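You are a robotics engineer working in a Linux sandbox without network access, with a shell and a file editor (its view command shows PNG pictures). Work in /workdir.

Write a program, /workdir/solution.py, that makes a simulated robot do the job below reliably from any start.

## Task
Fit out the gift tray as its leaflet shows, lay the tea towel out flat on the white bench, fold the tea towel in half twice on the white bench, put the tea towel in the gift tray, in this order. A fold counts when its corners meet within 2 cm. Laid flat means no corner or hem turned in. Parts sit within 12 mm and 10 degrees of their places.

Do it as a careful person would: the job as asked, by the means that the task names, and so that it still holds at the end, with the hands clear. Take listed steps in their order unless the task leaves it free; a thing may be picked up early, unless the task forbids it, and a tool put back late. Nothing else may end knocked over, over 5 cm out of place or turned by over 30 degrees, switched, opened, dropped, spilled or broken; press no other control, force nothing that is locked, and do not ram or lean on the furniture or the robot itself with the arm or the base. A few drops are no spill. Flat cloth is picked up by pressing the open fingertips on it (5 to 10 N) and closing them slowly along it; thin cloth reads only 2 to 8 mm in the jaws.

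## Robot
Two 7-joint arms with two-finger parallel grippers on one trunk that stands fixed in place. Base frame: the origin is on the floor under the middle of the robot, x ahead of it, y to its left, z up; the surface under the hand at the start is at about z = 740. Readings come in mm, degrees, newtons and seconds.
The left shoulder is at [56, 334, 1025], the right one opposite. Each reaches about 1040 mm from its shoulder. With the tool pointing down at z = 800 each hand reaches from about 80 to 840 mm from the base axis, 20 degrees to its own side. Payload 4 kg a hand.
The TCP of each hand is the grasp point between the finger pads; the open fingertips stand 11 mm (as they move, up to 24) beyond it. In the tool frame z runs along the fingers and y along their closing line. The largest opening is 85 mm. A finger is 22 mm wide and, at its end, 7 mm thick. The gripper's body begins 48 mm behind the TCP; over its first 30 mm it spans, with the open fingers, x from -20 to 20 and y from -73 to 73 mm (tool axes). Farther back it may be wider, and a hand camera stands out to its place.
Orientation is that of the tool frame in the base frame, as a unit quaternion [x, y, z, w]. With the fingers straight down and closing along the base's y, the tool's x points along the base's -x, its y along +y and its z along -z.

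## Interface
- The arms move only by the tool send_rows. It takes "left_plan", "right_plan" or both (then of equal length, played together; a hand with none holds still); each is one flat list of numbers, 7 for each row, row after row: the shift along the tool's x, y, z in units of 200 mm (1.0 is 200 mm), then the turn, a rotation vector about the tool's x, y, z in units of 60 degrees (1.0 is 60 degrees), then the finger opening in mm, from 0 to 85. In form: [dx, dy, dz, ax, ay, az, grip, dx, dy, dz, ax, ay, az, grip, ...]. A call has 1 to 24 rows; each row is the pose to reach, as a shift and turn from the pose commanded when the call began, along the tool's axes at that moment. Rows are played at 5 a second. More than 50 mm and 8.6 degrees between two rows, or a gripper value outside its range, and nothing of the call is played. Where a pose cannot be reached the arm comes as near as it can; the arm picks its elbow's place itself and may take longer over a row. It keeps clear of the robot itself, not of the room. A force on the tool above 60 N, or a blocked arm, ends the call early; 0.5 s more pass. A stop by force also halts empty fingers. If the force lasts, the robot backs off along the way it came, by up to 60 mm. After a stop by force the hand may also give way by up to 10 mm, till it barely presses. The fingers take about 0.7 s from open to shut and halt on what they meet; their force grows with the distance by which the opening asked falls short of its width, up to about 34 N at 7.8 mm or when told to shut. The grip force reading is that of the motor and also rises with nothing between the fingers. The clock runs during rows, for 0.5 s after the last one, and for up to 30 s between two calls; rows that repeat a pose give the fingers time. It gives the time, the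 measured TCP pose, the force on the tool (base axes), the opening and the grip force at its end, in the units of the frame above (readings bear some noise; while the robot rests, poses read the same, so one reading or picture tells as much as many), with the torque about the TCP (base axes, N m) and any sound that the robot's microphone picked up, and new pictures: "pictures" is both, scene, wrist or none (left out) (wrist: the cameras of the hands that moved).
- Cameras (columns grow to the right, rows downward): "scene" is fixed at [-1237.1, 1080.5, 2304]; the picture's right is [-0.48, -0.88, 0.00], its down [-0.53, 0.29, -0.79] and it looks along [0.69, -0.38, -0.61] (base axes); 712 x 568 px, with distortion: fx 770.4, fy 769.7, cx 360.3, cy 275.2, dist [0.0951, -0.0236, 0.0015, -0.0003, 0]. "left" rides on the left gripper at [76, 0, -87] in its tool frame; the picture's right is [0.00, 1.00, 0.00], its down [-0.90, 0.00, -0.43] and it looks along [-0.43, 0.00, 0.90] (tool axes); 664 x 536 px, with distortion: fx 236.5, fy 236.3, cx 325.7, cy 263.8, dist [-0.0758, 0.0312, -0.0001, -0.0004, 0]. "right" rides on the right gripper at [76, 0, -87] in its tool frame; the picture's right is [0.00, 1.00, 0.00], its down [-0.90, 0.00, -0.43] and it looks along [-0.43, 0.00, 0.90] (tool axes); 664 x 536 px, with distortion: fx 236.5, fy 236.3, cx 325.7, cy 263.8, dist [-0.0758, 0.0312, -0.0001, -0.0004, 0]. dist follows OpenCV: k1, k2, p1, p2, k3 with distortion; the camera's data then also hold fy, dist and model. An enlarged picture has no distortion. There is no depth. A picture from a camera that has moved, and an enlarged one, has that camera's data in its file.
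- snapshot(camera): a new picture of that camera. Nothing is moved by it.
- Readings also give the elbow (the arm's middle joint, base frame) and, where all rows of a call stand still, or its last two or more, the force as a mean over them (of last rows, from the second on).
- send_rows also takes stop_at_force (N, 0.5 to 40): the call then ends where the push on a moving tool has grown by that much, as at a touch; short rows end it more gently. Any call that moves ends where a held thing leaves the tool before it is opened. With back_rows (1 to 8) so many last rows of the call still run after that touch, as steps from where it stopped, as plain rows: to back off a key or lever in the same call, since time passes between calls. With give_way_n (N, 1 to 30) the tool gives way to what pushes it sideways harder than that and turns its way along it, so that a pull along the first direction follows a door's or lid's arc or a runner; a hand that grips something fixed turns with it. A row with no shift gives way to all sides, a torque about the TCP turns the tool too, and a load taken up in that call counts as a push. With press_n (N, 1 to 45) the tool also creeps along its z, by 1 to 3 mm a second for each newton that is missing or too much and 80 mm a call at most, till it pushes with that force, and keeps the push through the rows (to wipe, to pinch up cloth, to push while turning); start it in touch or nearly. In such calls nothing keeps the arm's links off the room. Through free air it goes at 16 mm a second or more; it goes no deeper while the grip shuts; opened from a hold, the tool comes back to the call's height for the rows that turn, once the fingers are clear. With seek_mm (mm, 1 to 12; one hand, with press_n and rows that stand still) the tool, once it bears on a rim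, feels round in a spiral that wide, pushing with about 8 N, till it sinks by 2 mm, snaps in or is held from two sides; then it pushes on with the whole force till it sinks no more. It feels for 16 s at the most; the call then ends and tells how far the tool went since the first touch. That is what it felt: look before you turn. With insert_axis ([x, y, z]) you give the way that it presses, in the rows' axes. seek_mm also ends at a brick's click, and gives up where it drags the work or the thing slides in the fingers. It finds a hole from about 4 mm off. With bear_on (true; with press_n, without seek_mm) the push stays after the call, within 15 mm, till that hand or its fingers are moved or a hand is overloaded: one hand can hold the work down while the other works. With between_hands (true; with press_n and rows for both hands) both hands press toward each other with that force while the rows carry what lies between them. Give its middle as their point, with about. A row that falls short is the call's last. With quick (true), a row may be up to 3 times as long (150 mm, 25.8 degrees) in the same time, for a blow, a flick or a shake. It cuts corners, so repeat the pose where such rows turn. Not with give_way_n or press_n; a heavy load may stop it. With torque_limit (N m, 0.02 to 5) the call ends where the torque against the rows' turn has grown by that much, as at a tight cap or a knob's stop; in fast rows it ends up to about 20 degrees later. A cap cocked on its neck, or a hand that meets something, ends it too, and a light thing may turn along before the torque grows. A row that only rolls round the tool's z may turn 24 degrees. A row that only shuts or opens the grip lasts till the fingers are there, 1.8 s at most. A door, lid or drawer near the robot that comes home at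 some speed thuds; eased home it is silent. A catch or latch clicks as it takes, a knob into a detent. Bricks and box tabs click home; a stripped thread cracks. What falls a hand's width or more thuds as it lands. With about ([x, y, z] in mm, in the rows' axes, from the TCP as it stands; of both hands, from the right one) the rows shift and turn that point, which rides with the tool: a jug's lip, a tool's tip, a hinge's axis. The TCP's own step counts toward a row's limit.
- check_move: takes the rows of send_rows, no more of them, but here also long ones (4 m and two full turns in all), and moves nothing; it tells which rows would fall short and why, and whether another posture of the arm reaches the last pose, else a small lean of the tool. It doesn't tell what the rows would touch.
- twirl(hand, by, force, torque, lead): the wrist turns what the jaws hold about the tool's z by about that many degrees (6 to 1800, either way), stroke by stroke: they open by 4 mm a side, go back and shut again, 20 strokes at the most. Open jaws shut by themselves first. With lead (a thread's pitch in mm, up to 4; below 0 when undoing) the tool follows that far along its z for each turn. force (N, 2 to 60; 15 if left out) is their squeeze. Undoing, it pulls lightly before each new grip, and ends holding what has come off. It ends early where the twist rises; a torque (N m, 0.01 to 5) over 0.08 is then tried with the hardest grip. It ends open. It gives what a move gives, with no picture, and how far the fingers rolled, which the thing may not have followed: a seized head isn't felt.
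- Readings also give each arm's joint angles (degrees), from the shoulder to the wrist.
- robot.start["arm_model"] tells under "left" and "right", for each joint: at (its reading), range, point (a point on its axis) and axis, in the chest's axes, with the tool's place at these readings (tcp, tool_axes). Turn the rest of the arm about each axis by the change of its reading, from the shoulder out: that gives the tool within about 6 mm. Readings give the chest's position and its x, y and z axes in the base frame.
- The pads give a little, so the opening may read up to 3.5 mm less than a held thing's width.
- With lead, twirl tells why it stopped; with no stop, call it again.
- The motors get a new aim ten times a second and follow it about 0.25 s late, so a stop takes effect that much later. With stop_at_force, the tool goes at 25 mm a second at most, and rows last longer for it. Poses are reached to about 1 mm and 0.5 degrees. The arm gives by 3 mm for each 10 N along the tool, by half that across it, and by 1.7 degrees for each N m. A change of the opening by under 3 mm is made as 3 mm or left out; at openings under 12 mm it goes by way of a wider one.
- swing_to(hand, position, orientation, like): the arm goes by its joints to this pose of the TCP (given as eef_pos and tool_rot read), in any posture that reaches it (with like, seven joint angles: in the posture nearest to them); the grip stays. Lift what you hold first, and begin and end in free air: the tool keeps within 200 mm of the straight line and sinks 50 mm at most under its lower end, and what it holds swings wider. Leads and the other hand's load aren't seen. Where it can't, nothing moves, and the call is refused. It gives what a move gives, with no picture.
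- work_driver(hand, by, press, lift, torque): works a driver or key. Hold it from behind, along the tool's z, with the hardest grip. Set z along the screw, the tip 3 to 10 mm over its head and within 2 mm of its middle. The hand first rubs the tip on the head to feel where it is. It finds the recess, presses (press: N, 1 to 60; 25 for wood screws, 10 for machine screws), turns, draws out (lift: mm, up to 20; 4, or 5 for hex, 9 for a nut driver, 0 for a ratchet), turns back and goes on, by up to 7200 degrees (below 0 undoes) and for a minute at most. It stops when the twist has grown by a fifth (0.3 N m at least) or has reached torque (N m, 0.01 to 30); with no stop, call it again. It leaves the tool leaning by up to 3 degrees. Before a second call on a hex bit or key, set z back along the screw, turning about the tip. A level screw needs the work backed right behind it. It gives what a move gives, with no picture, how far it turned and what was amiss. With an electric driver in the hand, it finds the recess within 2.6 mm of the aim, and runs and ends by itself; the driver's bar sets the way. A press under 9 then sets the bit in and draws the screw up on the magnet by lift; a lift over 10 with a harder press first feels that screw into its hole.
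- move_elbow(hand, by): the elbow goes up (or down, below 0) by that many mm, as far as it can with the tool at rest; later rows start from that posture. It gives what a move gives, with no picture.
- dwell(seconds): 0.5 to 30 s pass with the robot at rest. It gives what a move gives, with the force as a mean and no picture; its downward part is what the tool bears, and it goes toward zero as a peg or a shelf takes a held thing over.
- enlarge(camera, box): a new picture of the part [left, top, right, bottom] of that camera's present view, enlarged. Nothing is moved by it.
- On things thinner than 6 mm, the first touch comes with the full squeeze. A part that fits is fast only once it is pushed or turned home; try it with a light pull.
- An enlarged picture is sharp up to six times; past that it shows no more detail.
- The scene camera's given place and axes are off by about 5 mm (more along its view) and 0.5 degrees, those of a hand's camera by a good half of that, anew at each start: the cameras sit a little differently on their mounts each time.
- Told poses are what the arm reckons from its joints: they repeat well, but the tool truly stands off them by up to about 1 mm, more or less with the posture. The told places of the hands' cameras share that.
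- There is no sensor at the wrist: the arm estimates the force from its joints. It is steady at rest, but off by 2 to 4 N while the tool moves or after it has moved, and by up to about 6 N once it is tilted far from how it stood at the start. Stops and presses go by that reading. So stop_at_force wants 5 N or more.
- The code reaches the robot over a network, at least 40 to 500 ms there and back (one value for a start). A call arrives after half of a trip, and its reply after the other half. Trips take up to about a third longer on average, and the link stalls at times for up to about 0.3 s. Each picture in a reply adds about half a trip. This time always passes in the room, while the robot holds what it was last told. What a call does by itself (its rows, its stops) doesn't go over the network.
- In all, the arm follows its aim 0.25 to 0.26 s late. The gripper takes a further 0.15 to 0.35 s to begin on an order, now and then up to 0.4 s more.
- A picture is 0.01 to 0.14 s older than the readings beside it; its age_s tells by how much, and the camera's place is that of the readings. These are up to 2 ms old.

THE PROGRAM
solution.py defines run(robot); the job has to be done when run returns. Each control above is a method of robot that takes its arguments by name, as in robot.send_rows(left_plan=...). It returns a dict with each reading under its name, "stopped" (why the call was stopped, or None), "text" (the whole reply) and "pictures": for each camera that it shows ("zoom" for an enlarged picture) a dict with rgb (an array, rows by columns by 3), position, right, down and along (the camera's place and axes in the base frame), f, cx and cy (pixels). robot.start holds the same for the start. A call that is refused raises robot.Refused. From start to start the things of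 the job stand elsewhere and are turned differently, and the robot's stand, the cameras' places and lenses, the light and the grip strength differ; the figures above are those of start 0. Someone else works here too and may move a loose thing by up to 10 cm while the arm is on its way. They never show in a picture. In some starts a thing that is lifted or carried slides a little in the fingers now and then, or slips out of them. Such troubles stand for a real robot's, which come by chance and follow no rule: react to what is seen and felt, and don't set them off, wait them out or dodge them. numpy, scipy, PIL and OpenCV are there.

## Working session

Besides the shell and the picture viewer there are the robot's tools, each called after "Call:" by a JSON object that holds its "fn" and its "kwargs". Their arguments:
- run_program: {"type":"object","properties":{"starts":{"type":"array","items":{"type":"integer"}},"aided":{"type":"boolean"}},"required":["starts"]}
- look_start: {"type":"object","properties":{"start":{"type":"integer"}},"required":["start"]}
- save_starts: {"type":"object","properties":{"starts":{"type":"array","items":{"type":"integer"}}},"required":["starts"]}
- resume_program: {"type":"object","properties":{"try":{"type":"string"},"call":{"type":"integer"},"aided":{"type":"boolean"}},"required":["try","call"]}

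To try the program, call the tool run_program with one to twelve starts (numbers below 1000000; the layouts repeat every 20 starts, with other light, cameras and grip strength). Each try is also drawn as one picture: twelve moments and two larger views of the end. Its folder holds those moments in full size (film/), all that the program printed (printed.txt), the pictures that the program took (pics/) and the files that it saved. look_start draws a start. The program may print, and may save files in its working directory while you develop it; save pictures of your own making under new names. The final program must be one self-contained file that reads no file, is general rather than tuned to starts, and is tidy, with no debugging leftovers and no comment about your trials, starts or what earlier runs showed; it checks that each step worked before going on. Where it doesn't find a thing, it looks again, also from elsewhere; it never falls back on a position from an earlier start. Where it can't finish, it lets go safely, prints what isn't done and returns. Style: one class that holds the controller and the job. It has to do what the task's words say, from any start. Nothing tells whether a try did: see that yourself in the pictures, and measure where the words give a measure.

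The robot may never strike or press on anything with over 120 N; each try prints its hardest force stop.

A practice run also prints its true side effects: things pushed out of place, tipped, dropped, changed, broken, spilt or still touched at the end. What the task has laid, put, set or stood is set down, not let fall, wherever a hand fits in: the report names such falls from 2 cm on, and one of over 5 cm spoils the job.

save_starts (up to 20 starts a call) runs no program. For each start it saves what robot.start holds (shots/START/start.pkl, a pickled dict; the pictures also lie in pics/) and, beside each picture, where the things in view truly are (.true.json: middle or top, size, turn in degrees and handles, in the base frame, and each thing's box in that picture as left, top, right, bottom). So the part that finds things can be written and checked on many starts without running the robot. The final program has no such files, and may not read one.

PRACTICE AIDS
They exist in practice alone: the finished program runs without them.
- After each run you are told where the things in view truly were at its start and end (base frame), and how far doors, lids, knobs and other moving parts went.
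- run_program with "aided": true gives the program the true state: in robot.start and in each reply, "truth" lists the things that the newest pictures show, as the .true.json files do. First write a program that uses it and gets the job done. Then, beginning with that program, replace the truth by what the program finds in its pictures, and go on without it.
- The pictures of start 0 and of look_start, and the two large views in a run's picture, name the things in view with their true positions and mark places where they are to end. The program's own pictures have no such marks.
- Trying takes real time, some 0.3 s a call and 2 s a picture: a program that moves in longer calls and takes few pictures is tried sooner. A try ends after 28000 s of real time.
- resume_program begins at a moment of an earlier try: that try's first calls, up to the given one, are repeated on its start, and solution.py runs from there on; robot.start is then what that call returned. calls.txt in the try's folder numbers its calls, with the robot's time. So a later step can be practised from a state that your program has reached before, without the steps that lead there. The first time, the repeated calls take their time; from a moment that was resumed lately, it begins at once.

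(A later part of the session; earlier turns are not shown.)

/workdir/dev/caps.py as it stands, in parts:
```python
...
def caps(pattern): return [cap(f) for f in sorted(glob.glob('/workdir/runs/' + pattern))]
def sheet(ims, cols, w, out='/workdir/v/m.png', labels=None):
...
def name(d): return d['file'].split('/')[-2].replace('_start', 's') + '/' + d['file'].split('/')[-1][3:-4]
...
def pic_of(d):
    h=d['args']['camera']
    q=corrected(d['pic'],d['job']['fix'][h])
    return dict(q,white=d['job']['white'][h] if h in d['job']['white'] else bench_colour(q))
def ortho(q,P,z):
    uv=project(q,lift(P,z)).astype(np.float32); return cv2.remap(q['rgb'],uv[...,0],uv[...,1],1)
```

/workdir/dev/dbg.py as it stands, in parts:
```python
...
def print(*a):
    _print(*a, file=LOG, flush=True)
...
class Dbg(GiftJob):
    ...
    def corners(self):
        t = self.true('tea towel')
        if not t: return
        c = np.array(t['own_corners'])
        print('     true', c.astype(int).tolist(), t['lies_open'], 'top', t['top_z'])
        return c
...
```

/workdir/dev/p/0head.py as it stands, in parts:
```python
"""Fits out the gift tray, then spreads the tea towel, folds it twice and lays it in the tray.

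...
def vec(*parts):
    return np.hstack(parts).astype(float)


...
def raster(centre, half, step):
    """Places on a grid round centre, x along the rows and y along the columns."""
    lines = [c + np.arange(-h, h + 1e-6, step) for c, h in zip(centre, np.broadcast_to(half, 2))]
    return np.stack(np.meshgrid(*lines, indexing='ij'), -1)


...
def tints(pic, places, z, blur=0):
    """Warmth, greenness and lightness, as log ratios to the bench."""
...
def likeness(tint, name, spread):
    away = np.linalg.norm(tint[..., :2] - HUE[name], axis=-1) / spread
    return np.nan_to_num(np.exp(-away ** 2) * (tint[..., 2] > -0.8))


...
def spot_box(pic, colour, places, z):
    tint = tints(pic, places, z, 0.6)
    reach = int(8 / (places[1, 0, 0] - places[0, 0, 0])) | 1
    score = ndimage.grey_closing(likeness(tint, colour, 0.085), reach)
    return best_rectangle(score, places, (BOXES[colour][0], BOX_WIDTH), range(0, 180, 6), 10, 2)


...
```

```bash
cd /workdir/runs; for d in 039_start{40,44,55,56}; do echo == $d; sed -n '/^END/,$p' $d/log.txt | grep -v "^      \[" | cut -c1-150; done
```

```text
== 039_start40
END t 176.4 -90.0 ('div', [0, 70, 10], 0) ('pink', [77, 104, 10], 0) ('blue', [-17, 105, 10], 0) ('yellow', [-91, 104, 10], 0)
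     true [[378, 374, 741], [311, 245, 741], [547, 250, 741], [455, 422, 741]] 0.27 top 796.0
#93 t185 pinch ({l:([346. 298.] 180)} 60) -> True
#95 t195 trail () -> True
     true [[402, 615, 747], [397, 668, 750], [326, 378, 741], [338, 423, 741]] 0.28 top 803.0
length 255 tip 2
#101 t213 pinch ({l:([330.5 395.4] 270)} 30) -> True
#104 t226 trail () -> True
     true [[402, 166, 741], [355, 389, 746], [420, 639, 755], [383, 347, 741]] 0.4 top 787.0
length 459 tip 0
#112 t247 pinch ({l:([401.4 184. ] 270)} 30) -> False
   #113 short left [398. 186. 886.] for [ 380.  103. 1307.] [ -15.   88. -121.  114.   74.  117.  175.]
#113 t248 trail () -> False
   #114 short right [348. 100. 976.] for [349. 114. 973.] [ 54.  32.  -4.  77.   2.  72. -58.]
   refused swing_to it found no way there; nothing moved
   #115 short right [348. 104. 975.] for [349. 114. 973.] [ 54.  32.  -4.  76.   2.  72. -58.]
     true [[404, 170, 741], [355, 392, 746], [413, 649, 762], [383, 350, 741]] 0.4 top 777.0
length 17 tip 0
   #119 short left [395. 185. 926.] for [398. 185. 954.] [ -15.   83. -123.  111.   70.  118.  175.]
#121 t275 pinch ({l:([397.6 186.8] 270)} 30) -> True
   #122 short left [396. 188. 885.] for [ 380.  103. 1307.] [ -16.   88. -122.  114.   74.  117.  175.]
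   #123 short left [395. 188. 886.] for [385. 624. 804.] [ -15.   88. -121.  114.   74.  117.  175.]
#123 t277 trail () -> True
     true [[391, 174, 851], [363, 384, 752], [408, 646, 765], [397, 359, 743]] 0.35 top 865.0
length 14 tip 0
   #128 short left [393. 187. 926.] for [395. 188. 954.] [ -16.   83. -124.  111.   69.  118.  175.]
#130 t293 pinch ({l:([395.8 191.4] 270)} 30) -> True
   #131 short right [370.  60. 897.] for [396. 191. 772.] [49. 34. -4. 89.  2. 57. 16.]
#132 t303 pinch ({r:([395.8 191.4] -90)} 30) -> False
   #133 short right [370.  60. 881.] for [ 275.   84. 1064.] [ 92.  61.  86.  92. -61.  85.  68.]
   #133 short left [395. 203. 766.] for [ 235.   63. 1064.] [ -21.  100. -108.  122.   89.  110.  175.]
   #134 short left [394. 202. 767.] for [381. 123. 830.] [ -21.   99. -108.  122.   89.  110.  175.]
   #134 short right [372.  68. 874.] for [384. 139. 817.] [ 92.  62.  84.  91. -62.  85.  67.]
#134 t305 stretch (-20.7 520) -> -26.7
[0.3]
     true [[399, 165, 747], [360, 387, 750], [407, 646, 765], [398, 360, 741]] 0.37 top 778.0
   #136 short right [372.  68. 874.] for [545.  79. 788.] [ 92.  62.  84.  91. -62.  85.  67.]
   #136 short left [394. 202. 767.] for [549.  52. 788.] [ -21.   99. -108.  122.   89.  110.  175.]
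   #137 short left [395. 201. 772.] for [394. 202. 857.] [ -21.   99. -108.  122.   88.  110.  175.]
   #138 stopped: stopped in row 6 (right hand): the force on the tool passed its limit at 61 N (the readings are from after the
     true [[410, 161, 745], [360, 387, 750], [407, 646, 765], [398, 359, 741]] 0.38 top 778.0
#142 t329 pinch ({l:([378. 387.] 180)} 30) -> False
#144 t334 stretch (370 430) -> 364
[-0.]
     true [[412, 153, 744], [358, 380, 747], [407, 637, 768], [398, 351, 741]] 0.39 top 782.0
     true [[412, 153, 744], [358, 380, 747], [407, 637, 768], [398, 351, 741]] 0.39 top 782.0
== 039_start44
END t 238.2 -90.0 ('div', [1, 70, 10], 0) ('pink', [76, 105, 10], 0) ('blue', [-17, 105, 10], 0) ('yellow', [-91, 105, 10], 0)
     true [[534, 381, 741], [440, 273, 741], [648, 225, 778], [613, 407, 743]] 0.26 top 808.0
#126 t248 pinch ({l:([472. 296.] 180)} 60) -> True
#128 t258 trail () -> True
     true [[372, 537, 757], [392, 644, 747], [330, 411, 741], [395, 378, 741]] 0.28 top 804.0
length 248 tip 3
#134 t272 pinch ({l:([394.5 396. ] 270)} 30) -> True
#137 t285 trail () -> True
     true [[380, 438, 741], [424, 183, 747], [314, 245, 764], [398, 632, 753]] 0.51 top 791.0
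length 443 tip 1
#145 t304 pinch ({l:([422.5 200.9] 270)} 30) -> True
   #146 short left [420. 201. 870.] for [ 380.  104. 1307.] [ -18.   90. -120.  112.   78.  117.  175.]
#146 t306 trail () -> False
     true [[380, 438, 741], [425, 183, 744], [315, 246, 763], [380, 648, 747]] 0.52 top 785.0
length 18 tip 1
   #151 short left [418. 200. 919.] for [420. 200. 938.] [ -18.   83. -122.  108.   72.  117.  176.]
#153 t321 pinch ({l:([420.1 200.3] 270)} 30) -> False
   #154 short left [419. 200. 870.] for [ 380.  104. 1307.] [ -18.   90. -120.  112.   78.  117.  176.]
#154 t322 trail () -> False
     true [[380, 438, 741], [432, 181, 741], [307, 247, 766], [380, 648, 747]] 0.53 top 785.0
length 23 tip 1
   #159 short left [417. 199. 919.] for [419. 200. 938.] [ -18.   83. -122.  108.   72.  118.  175.]
#161 t347 pinch ({l:([421.9 195.9] 270)} 30) -> True
   #162 short right [390.  67. 895.] for [422. 196. 772.] [47. 36. -5. 84.  4. 60. 18.]
#163 t352 pinch ({r:([421.9 195.9] -90)} 30) -> True
   #165 short right [ 293.   58. 1025.] for [ 275.   85. 1064.] [ 50.  18. -10.  89.  -0.  68.  31.]
   #165 short left [ 262.  167. 1027.] for [ 235.   73. 1064.] [ -48.   38. -118.  117.   30.   75.    9.]
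   #166 stopped: stopped in row 1 (left hand): the arm was blocked (hand on the other arm); the commanded pose is now the measu
#166 t362 stretch (-11.9 520) -> -17.9
[0.1]
     true [[380, 438, 741], [447, 324, 741], [328, 252, 753], [380, 648, 747]] 0.45 top 785.0
   #168 stopped: stopped in row 3 (left hand): the force on the tool passed its limit at 61 N (the readings are from after the 
   #169 short left [ 259.  138. 1090.] for [ 262.  131. 1115.] [ -41.   31. -116.  104.   25.   86.   11.]
   #170 short left [ 403.  338. 1057.] for [ 399.  355. 1053.] [-69.  30. -93.  98.  25.  80. -27.]
     true [[380, 438, 741], [447, 324, 741], [328, 252, 753], [380, 648, 747]] 0.45 top 785.0
#174 t379 pinch ({l:([398. 438.] 180)} 30) -> True
#176 t384 stretch (370 430) -> 364
[0.1]
     true [[472, 488, 1075], [470, 464, 807], [416, 497, 868], [492, 533, 854]] 0.12 top 1080.0
     true [[181, 481, 738], [395, 483, 766], [293, 480, 741], [385, 548, 747]] 0.23 top 796.0
== 039_start55
END t 188.9 -90.0 ('div', [-1, 71, 10], 0) ('pink', [76, 105, 10], 0) ('blue', [-16, 104, 10], 0) ('yellow', [-91, 104, 10], 0)
     true [[449, 442, 741], [381, 313, 741], [609, 336, 779], [515, 497, 741]] 0.27 top 798.0
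#93 t198 pinch ({l:([415. 368.] 180)} 60) -> True
#95 t208 trail () -> True
     true [[451, 678, 747], [442, 711, 747], [342, 435, 741], [391, 505, 741]] 0.26 top 814.0
length 301 tip 2
#101 t228 pinch ({l:([347.5 452.1] 270)} 30) -> True
#104 t241 trail () -> True
     true [[487, 279, 741], [410, 497, 741], [466, 717, 751], [388, 428, 742]] 0.38 top 789.0
length 446 tip 0
#112 t264 pinch ({l:([485.  296.9] 270)} 30) -> True
#115 t277 trail () -> True
     true [[438, 734, 760], [436, 382, 741], [512, 289, 741], [451, 592, 741]] 0.37 top 792.0
length 440 tip 2
   #121 short left [495. 385. 846.] for [509. 307. 772.] [ -43.   93. -117.  103.   87.  117.  175.]
#122 t297 pinch ({l:([508.9 306.7] 270)} 30) -> False
   #123 short left [494. 385. 865.] for [ 428.  200. 1307.] [ -43.   91. -118.  102.   85.  117.  176.]
#123 t298 trail () -> False
     true [[424, 737, 747], [436, 382, 741], [513, 291, 741], [451, 592, 741]] 0.38 top 780.0
length 95 tip 2
   #128 short left [492. 384. 923.] for [493. 384. 932.] [ -43.   83. -119.   98.   78.  118.  176.]
   #129 short left [492. 381. 921.] for [509. 309. 772.] [ -42.   83. -119.   99.   78.  117.  176.]
#130 t314 pinch ({l:([509.4 308.6] 270)} 30) -> False
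#132 t324 pinch ({r:([509.4 308.6] -90)} 30) -> True
   #134 short right [ 334.  170. 1069.] for [ 325.  183. 1064.] [59. 34. -2. 56. -1. 86. 30.]
   #134 short left [ 297.  278. 1064.] for [ 285.  244. 1064.] [ -75.   41. -126.  113.   29.   84.   33.]
   #135 stopped: stopped in row 1 (left hand): the arm was blocked (hand on the other arm); the commanded pose is now the measu
#135 t333 stretch (60.9 520) -> 54.9
[1.1]
     true [[388, 483, 748], [411, 155, 755], [333, 154, 1043], [389, 326, 741]] 0.31 top 1046.0
   #137 short right [ 330.  160. 1051.] for [593. 176. 788.] [56. 31. -4. 65. -4. 78. 31.]
   #137 short left [ 304.  257. 1050.] for [587. 232. 788.] [ -73.   40. -124.  116.   30.   78.   31.]
   #138 short left [ 304.  256. 1064.] for [ 304.  257. 1140.] [ -68.   43. -127.  113.   32.   84.   26.]
   #139 stopped: stopped in row 3 (right hand): the force on the tool passed its limit at 60 N (the readings are from after the
     true [[389, 482, 748], [412, 156, 751], [334, 148, 1031], [389, 325, 741]] 0.32 top 1035.0
#143 t355 pinch ({l:([407. 482.] 180)} 30) -> False
#145 t361 stretch (370 430) -> 364
[0.7]
     true [[354, 446, 741], [598, 185, 766], [523, 192, 1063], [446, 283, 741]] 0.26 top 1069.0
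     true [[354, 426, 741], [523, 196, 775], [245, 187, 738], [470, 271, 741]] 0.37 top 792.0
== 039_start56
END t 181.4 -90.0 ('div', [0, 71, 10], 0) ('pink', [76, 105, 10], 0) ('blue', [-17, 106, 10], 0) ('yellow', [-92, 104, 10], 0)
     true [[494, 394, 741], [421, 271, 741], [613, 277, 836], [558, 426, 741]] 0.23 top 841.0
#94 t191 pinch ({l:([443. 319.] 180)} 60) -> True
#96 t201 trail () -> True
     true [[396, 653, 750], [366, 579, 759], [343, 419, 743], [344, 421, 746]] 0.28 top 797.0
length 261 tip 2
#102 t216 pinch ({l:([346.  436.7] 270)} 30) -> True
#105 t229 trail () -> True
     true [[399, 291, 741], [386, 402, 761], [335, 685, 747], [303, 435, 742]] 0.3 top 795.0
length 386 tip 0
   #111 short left [397. 324. 844.] for [398. 309. 772.] [ -38.   94. -120.  122.   76.  117.  175.]
#112 t250 pinch ({l:([398.3 309. ] 270)} 30) -> False
   #113 short left [396. 324. 865.] for [ 380.  154. 1307.] [ -38.   90. -121.  121.   73.  117.  175.]
#113 t251 trail () -> False
     true [[399, 291, 742], [386, 402, 760], [332, 682, 747], [303, 435, 742]] 0.31 top 790.0
length 32 tip 0
   #118 short left [395. 322. 914.] for [396. 324. 932.] [ -37.   84. -125.  117.   67.  118.  175.]
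   #119 short left [394. 319. 901.] for [398. 309. 772.] [ -37.   86. -124.  118.   68.  118.  175.]
#120 t266 pinch ({l:([397.6 308.9] 270)} 30) -> False
   #121 short left [393. 318. 866.] for [ 380.  154. 1307.] [ -37.   91. -122.  122.   73.  117.  175.]
#121 t267 trail () -> False
     true [[399, 291, 742], [386, 402, 760], [332, 682, 747], [303, 435, 742]] 0.31 top 790.0
length 27 tip 0
   #126 short left [392. 317. 915.] for [393. 318. 934.] [ -36.   84. -126.  118.   67.  118.  175.]
   #127 short left [391. 315. 901.] for [395. 309. 772.] [ -36.   86. -124.  119.   68.  118.  176.]
#128 t283 pinch ({l:([395.4 308.6] 270)} 30) -> False
   #129 stopped: stopped in row 18 (right hand): the arm was blocked (hand on the other arm); the commanded pose is now the mea
#130 t291 pinch ({r:([395.4 308.6] -90)} 30) -> False
   #131 short right [385. 230. 838.] for [ 276.  136. 1064.] [ 56.  58. -10.  51.   9.  72.  26.]
   #131 short left [383. 631. 872.] for [ 236.  128. 1064.] [-84.  72. -96. 101.  72.  93.  73.]
   #132 short left [383. 508. 862.] for [384. 426. 854.] [-75.  69. -96. 115.  68.  87.  50.]
   #132 short right [383. 314. 845.] for [384. 435. 855.] [ 63.  80.  -7.   1.   8. 100.  27.]
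#132 t299 stretch (-7.5 520) -> -13.5
[-0.2]
     true [[399, 291, 742], [386, 402, 760], [332, 682, 747], [303, 435, 742]] 0.31 top 790.0
   #134 stopped: stopped in row 9 (right hand): the arm was blocked (hand on the other arm); the commanded pose is now the meas
     true [[399, 291, 742], [386, 402, 760], [332, 682, 747], [303, 435, 742]] 0.31 top 790.0
#140 t319 pinch ({l:([350. 682.] 180)} 30) -> True
#142 t324 stretch (370 430) -> 364
[-1.5]
     true [[365, 347, 741], [480, 433, 780], [475, 537, 1065], [384, 524, 741]] 0.18 top 1071.0
     true [[379, 371, 741], [488, 457, 771], [193, 535, 754], [393, 539, 741]] 0.3 top 785.0
```

```bash
cd /workdir/dev; python3 - <<'E'
from caps import *
ims=[];lab=[]
for s in (40,44,55,56):
    for d in caps(f'039_start{s}/cap*look*')[:5]:
        q=pic_of(d); j=d['job']; P=raster((j['edge']+190,j['side']+260),(230,330),1.5)[::-1,::-1]; im=ortho(q,P,742)
        for k,c in enumerate(d['truth']['tea towel']['own_corners']):
            cv2.putText(im,str(k),(int((P[0,0,1]-c[1])/1.5)-4,int((P[0,0,0]-c[0])/1.5)+4),0,0.5,(255,0,0),2)
        ims.append(im); lab.append(name(d))
    while len(ims)%5: ims.append(im*0); lab.append('')
sheet(ims,5,330,labels=lab)
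E
```

```text
(no output)
```

View /workdir/v/m.png

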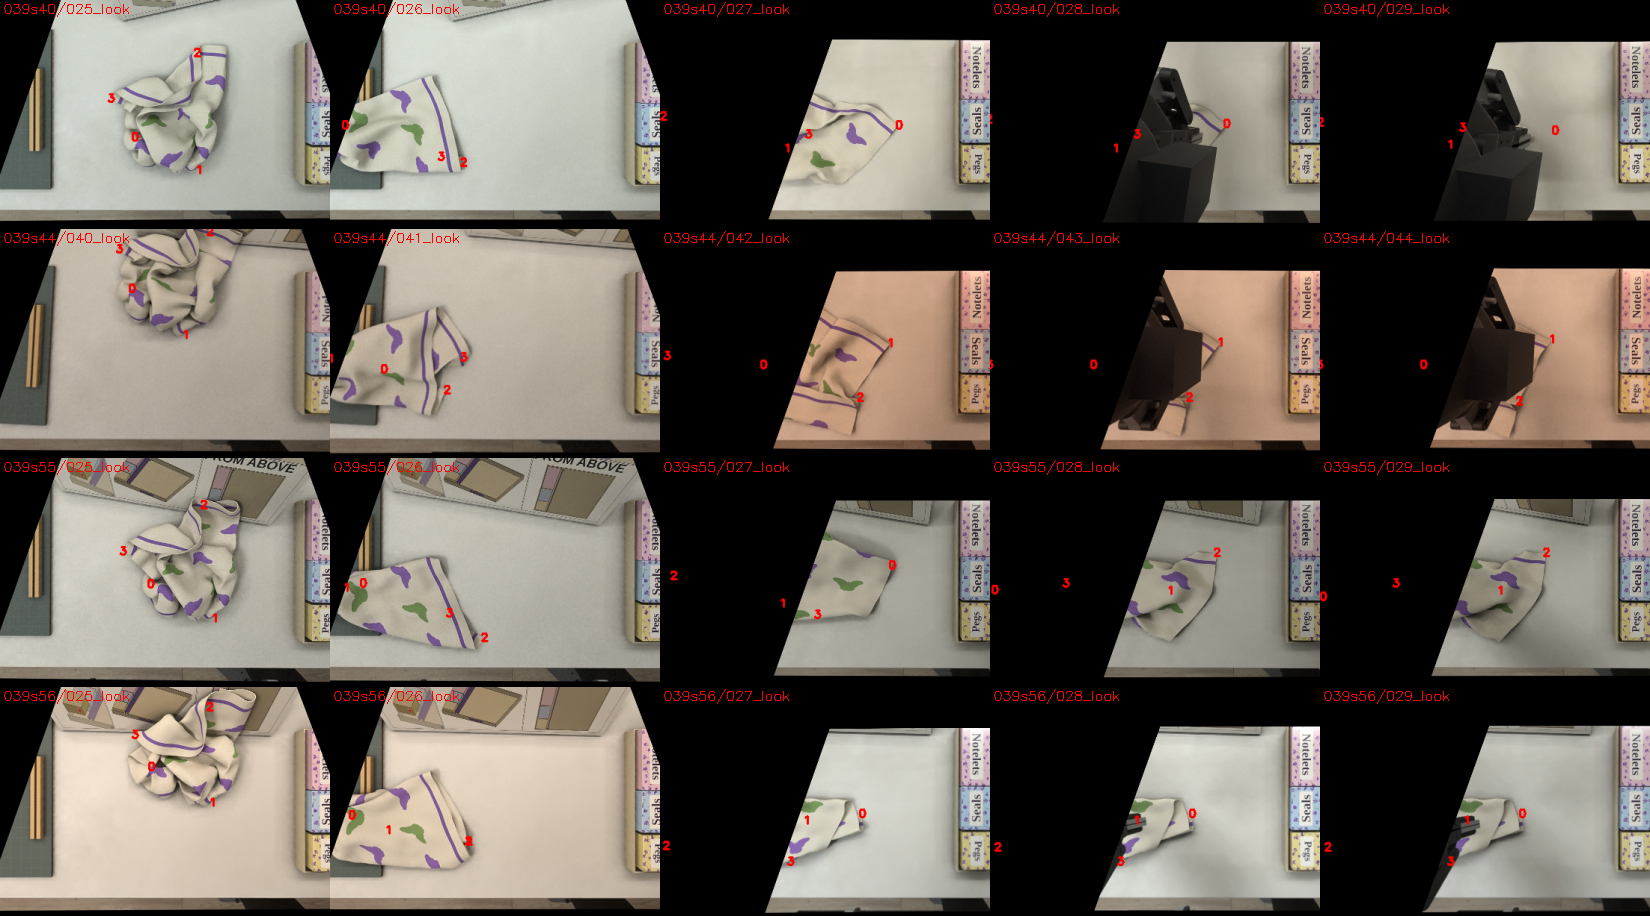

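```bash
cd /workdir/runs; for d in 039_start{57,42,44}; do echo == $d; sed -n '1,/^END/p' $d/log.txt | cut -c1-130 | head -62 | awk 'NR>2' | grep -v "^      \[tray" ; done | head -120
```

```text
== 039_start57
   #27 stopped: stopped in row 4 (left hand): the force on the tool changed by as much as was asked; the commanded pose now li
#28 t73 take ([453.8 517.7 787. ] R(y1.6 t0) 17 13 3) -> False
#35 t85 take ([498.8 518.9 787. ] R(y1.6 t0) 17 13 3) -> True
      [div [446 315 743] y-84 t87]
   #36 stopped: stopped in row 10 (left hand): the held thing left the tool; the commanded pose is now the measured one
#39 t94 divider_seated () -> False
STUCK the divider wasn't found standing
END t 132.1 -90.0 ('div', [16, 445, -12], 87) ('pink', [-125, 758, 12], 0) ('blue', [172, 704, 12], 0) ('yellow', [42, 699, 12], 0
== 039_start42
#28 t66 take ([386.9 599.7 787. ] R(y-2.3 t0) 17 13 3) -> True
      [div [379  39 845] y-90 t1]
      [div [380  41 798] y-90 t0]
      [div [380  41 784] y-90 t0]
      [div [379  40 767] y-90 t0]
#37 t82 divider_seated () -> True
#44 t96 take ([252.5 704.3 787.3] R(y84.3 t0) 13 62 50.0) -> True
      [pink [434  72 846] y-90 t0]
      [pink [434  73 820] y-90 t0]
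      [pink [435  73 780] y-90 t0]
      [pink [455  75 781] y-90 t0]
      [pink [455  74 765] y-88 t0]
#54 t114 fit_in_box (pink) -> True
#61 t127 take ([545.2 703.1 787.5] R(y18.2 t0) 13 62 50.0) -> True
      [blue [339  73 850] y90 t1]
      [blue [341  72 819] y90 t1]
      [blue [340  71 780] y90 t0]
      [blue [363  75 779] y90 t0]
      [blue [363  75 765] y91 t0]
#71 t146 fit_in_box (blue) -> True
      [leaflet [677 272 873] y-92 t0]
      [leaflet [695 280 873] y-92 t0]
      [leaflet [702 280 873] y-92 t0]
   #81 stopped: stopped in row 2 (left hand): the force on the tool changed by as much as was asked; the commanded pose now li
#82 t166 take ([615.6 287.1 807.7] R(y54.6 t10) 13 62 50.0) -> False
#105 t211 take ([338.  693.2 788.8] R(y67.5 t0) 13 62 50.0) -> True
      [yellow [295 153 845] y-89 t0]
      [yellow [289  72 846] y-89 t0]
      [yellow [289  72 819] y-90 t0]
      [yellow [290  72 816] y-90 t0]
   #110 short left [290.  72. 849.] for [289.  72. 812.] [ 175.  -55.   95.  124.   62.   67. -112.]
      [yellow [291  73 822] y-90 t0]
      [yellow [289  71 820] y-90 t0]
   #113 short left [289.  71. 851.] for [285.  71. 812.] [ 175.  -59.   91.  123.   64.   72. -115.]
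      [yellow [290  71 821] y-89 t0]
      [yellow [293  72 819] y-90 t0]
      [yellow [295  71 816] y-90 t0]
   #116 short left [294.  71. 849.] for [293.  71. 812.] [ 175.  -60.   91.  122.   64.   73. -114.]
      [yellow [295  71 820] y-90 t0]
   #119 short left [294.  70. 850.] for [289.  69. 812.] [ 175.  -59.   91.  123.   64.   73. -114.]
      [yellow [294  70 821] y-89 t0]
      [yellow [290  70 821] y-89 t1]
   #121 short left [290.  70. 854.] for [281.  72. 852.] [ 175.  -57.   92.  124.   63.   71. -114.]
      [yellow [291  70 818] y-89 t1]
   #122 short left [290.  70. 851.] for [281.  72. 812.] [ 175.  -58.   91.  124.   64.   72. -115.]
      [yellow [291  70 821] y-89 t1]
      [yellow [297  72 819] y-89 t0]
      [yellow [300  71 810] y-89 t0]
   #125 short left [299.  71. 842.] for [297.  72. 812.] [ 175.  -61.   92.  122.   66.   73. -114.]
      [yellow [299  71 821] y-89 t0]
      [yellow [306  63 822] y-89 t1]
   #127 short left [305.  63. 854.] for [380. -72. 854.] [ 175.  -56.   95.  120.   62.   70. -110.]
   #128 short left [306.  62. 854.] for [380. -72. 798.] [ 176.  -57.   94.  120.   62.   70. -110.]
      [yellow [307  61 807] y-89 t0]
   #130 short left [322.  32. 964.] for [334.   8. 988.] [175. -44.  92. 104.  45.  78. -95.]
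      [div [387  22 765] y-87 t2]
      [pink [461  61 765] y-85 t0]
      [blue [369  55 765] y95 t0]
      [yellow [316  41 815] y-95 t66]
== 039_start44
#28 t64 take ([420.3 568.3 787. ] R(y-3.0 t0) 17 13 3) -> True
      [div [429 -10 844] y-91 t0]
      [div [431  -8 797] y-90 t0]
      [div [431  -9 790] y-90 t0]
      [div [430  -9 783] y-90 t0]
      [div [430 -10 770] y-90 t0]
      [div [431 -11 765] y-90 t0]
#38 t82 divider_seated () -> True
#45 t95 take ([322.4 678.  788. ] R(y70.1 t0) 13 62 50.0) -> True
      [pink [485  22 847] y-90 t1]
      [pink [486  23 820] y-90 t1]
      [pink [485  22 778] y-90 t0]
      [pink [506  23 780] y-90 t0]
      [pink [506  24 765] y-90 t0]
#55 t113 fit_in_box (pink) -> True
#62 t126 take ([567.8 689.  786.6] R(y49.8 t6) 13 62 50.0) -> True
      [blue [395  61 845] y90 t4]
      [blue [390  22 847] y90 t4]
      [blue [392  21 820] y90 t4]
      [blue [391  21 780] y90 t4]
      [blue [413  23 779] y90 t4]
      [blue [413  24 765] y90 t0]
#73 t145 fit_in_box (blue) -> True
#80 t159 take ([436.1 644.3 789.9] R(y-3.0 t0) 13 62 50.0) -> True
      [yellow [340  24 840] y-91 t1]
      [yellow [341  24 817] y-90 t1]
      [yellow [342  23 776] y-90 t1]
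      [yellow [339  24 777] y-91 t0]
      [yellow [339  24 765] y-91 t0]
      [leaflet [721 154 873] y-94 t0]
STUCK the yellow box wasn't found
END t 238.2 -90.0 ('div', [1, 70, 10], 0) ('pink', [76, 105, 10], 0) ('blue', [-17, 105, 10], 0) ('yellow', [-91, 105, 10], 0)
```

```bash
cd /workdir/dev; cat > t11.py <<'E'
from caps import *
ims=[];lab=[]
for pat,k,col,zoom in (('039_start42/cap*findbox*',2,'yellow',0),('039_start44/cap*viewtray*',3,'yellow',1),('039_start40/cap*viewtray*',3,'yellow',1),('037_start39/cap*measurebox*',1,'pink',2),('037_start39/cap*measurebox*',2,'pink',2)):
    d=caps(pat)[k]; q=pic_of(d); tr=d['job']['tray']; t=[v for n,v in d['truth'].items() if n.startswith(col)][0]; c=vec(t['centre'][:2])
    P=raster(c,120,1)[::-1,::-1]; T=tints(q,P,787,1)
    ims+=[ortho(q,P,787),255*likeness(T,col,0.085)]; lab+=[name(d)]*2
    print(name(d),spot_box(q,col,raster(c,120,2),787),c,(np.nanmedian(tints(q,raster(c+(0,19),4,1),787),(0,1))*100).round())
sheet(ims,6,240,labels=lab)
E
python3 t11.py
```

```text
039s42/021_findbox (0.42964357137680054, array([342., 690.]), 60.0) [338. 694.] [ 0.  0. 31.]
039s44/024_viewtray (0.6792415380477905, array([339.,  24.]), 0.0) [339.  24.] [36. 12. -6.]
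039s40/024_viewtray (0.646821916103363, array([339.,  23.]), 0.0) [339.  23.] [21.  1. -6.]
037s39/013_measurebox (0.0, array([190., 486.]), 0.0) [310. 606.] [532. 256. 329.]
037s39/014_measurebox (0.0, array([190., 486.]), 0.0) [310. 606.] [532. 256. 315.]
```

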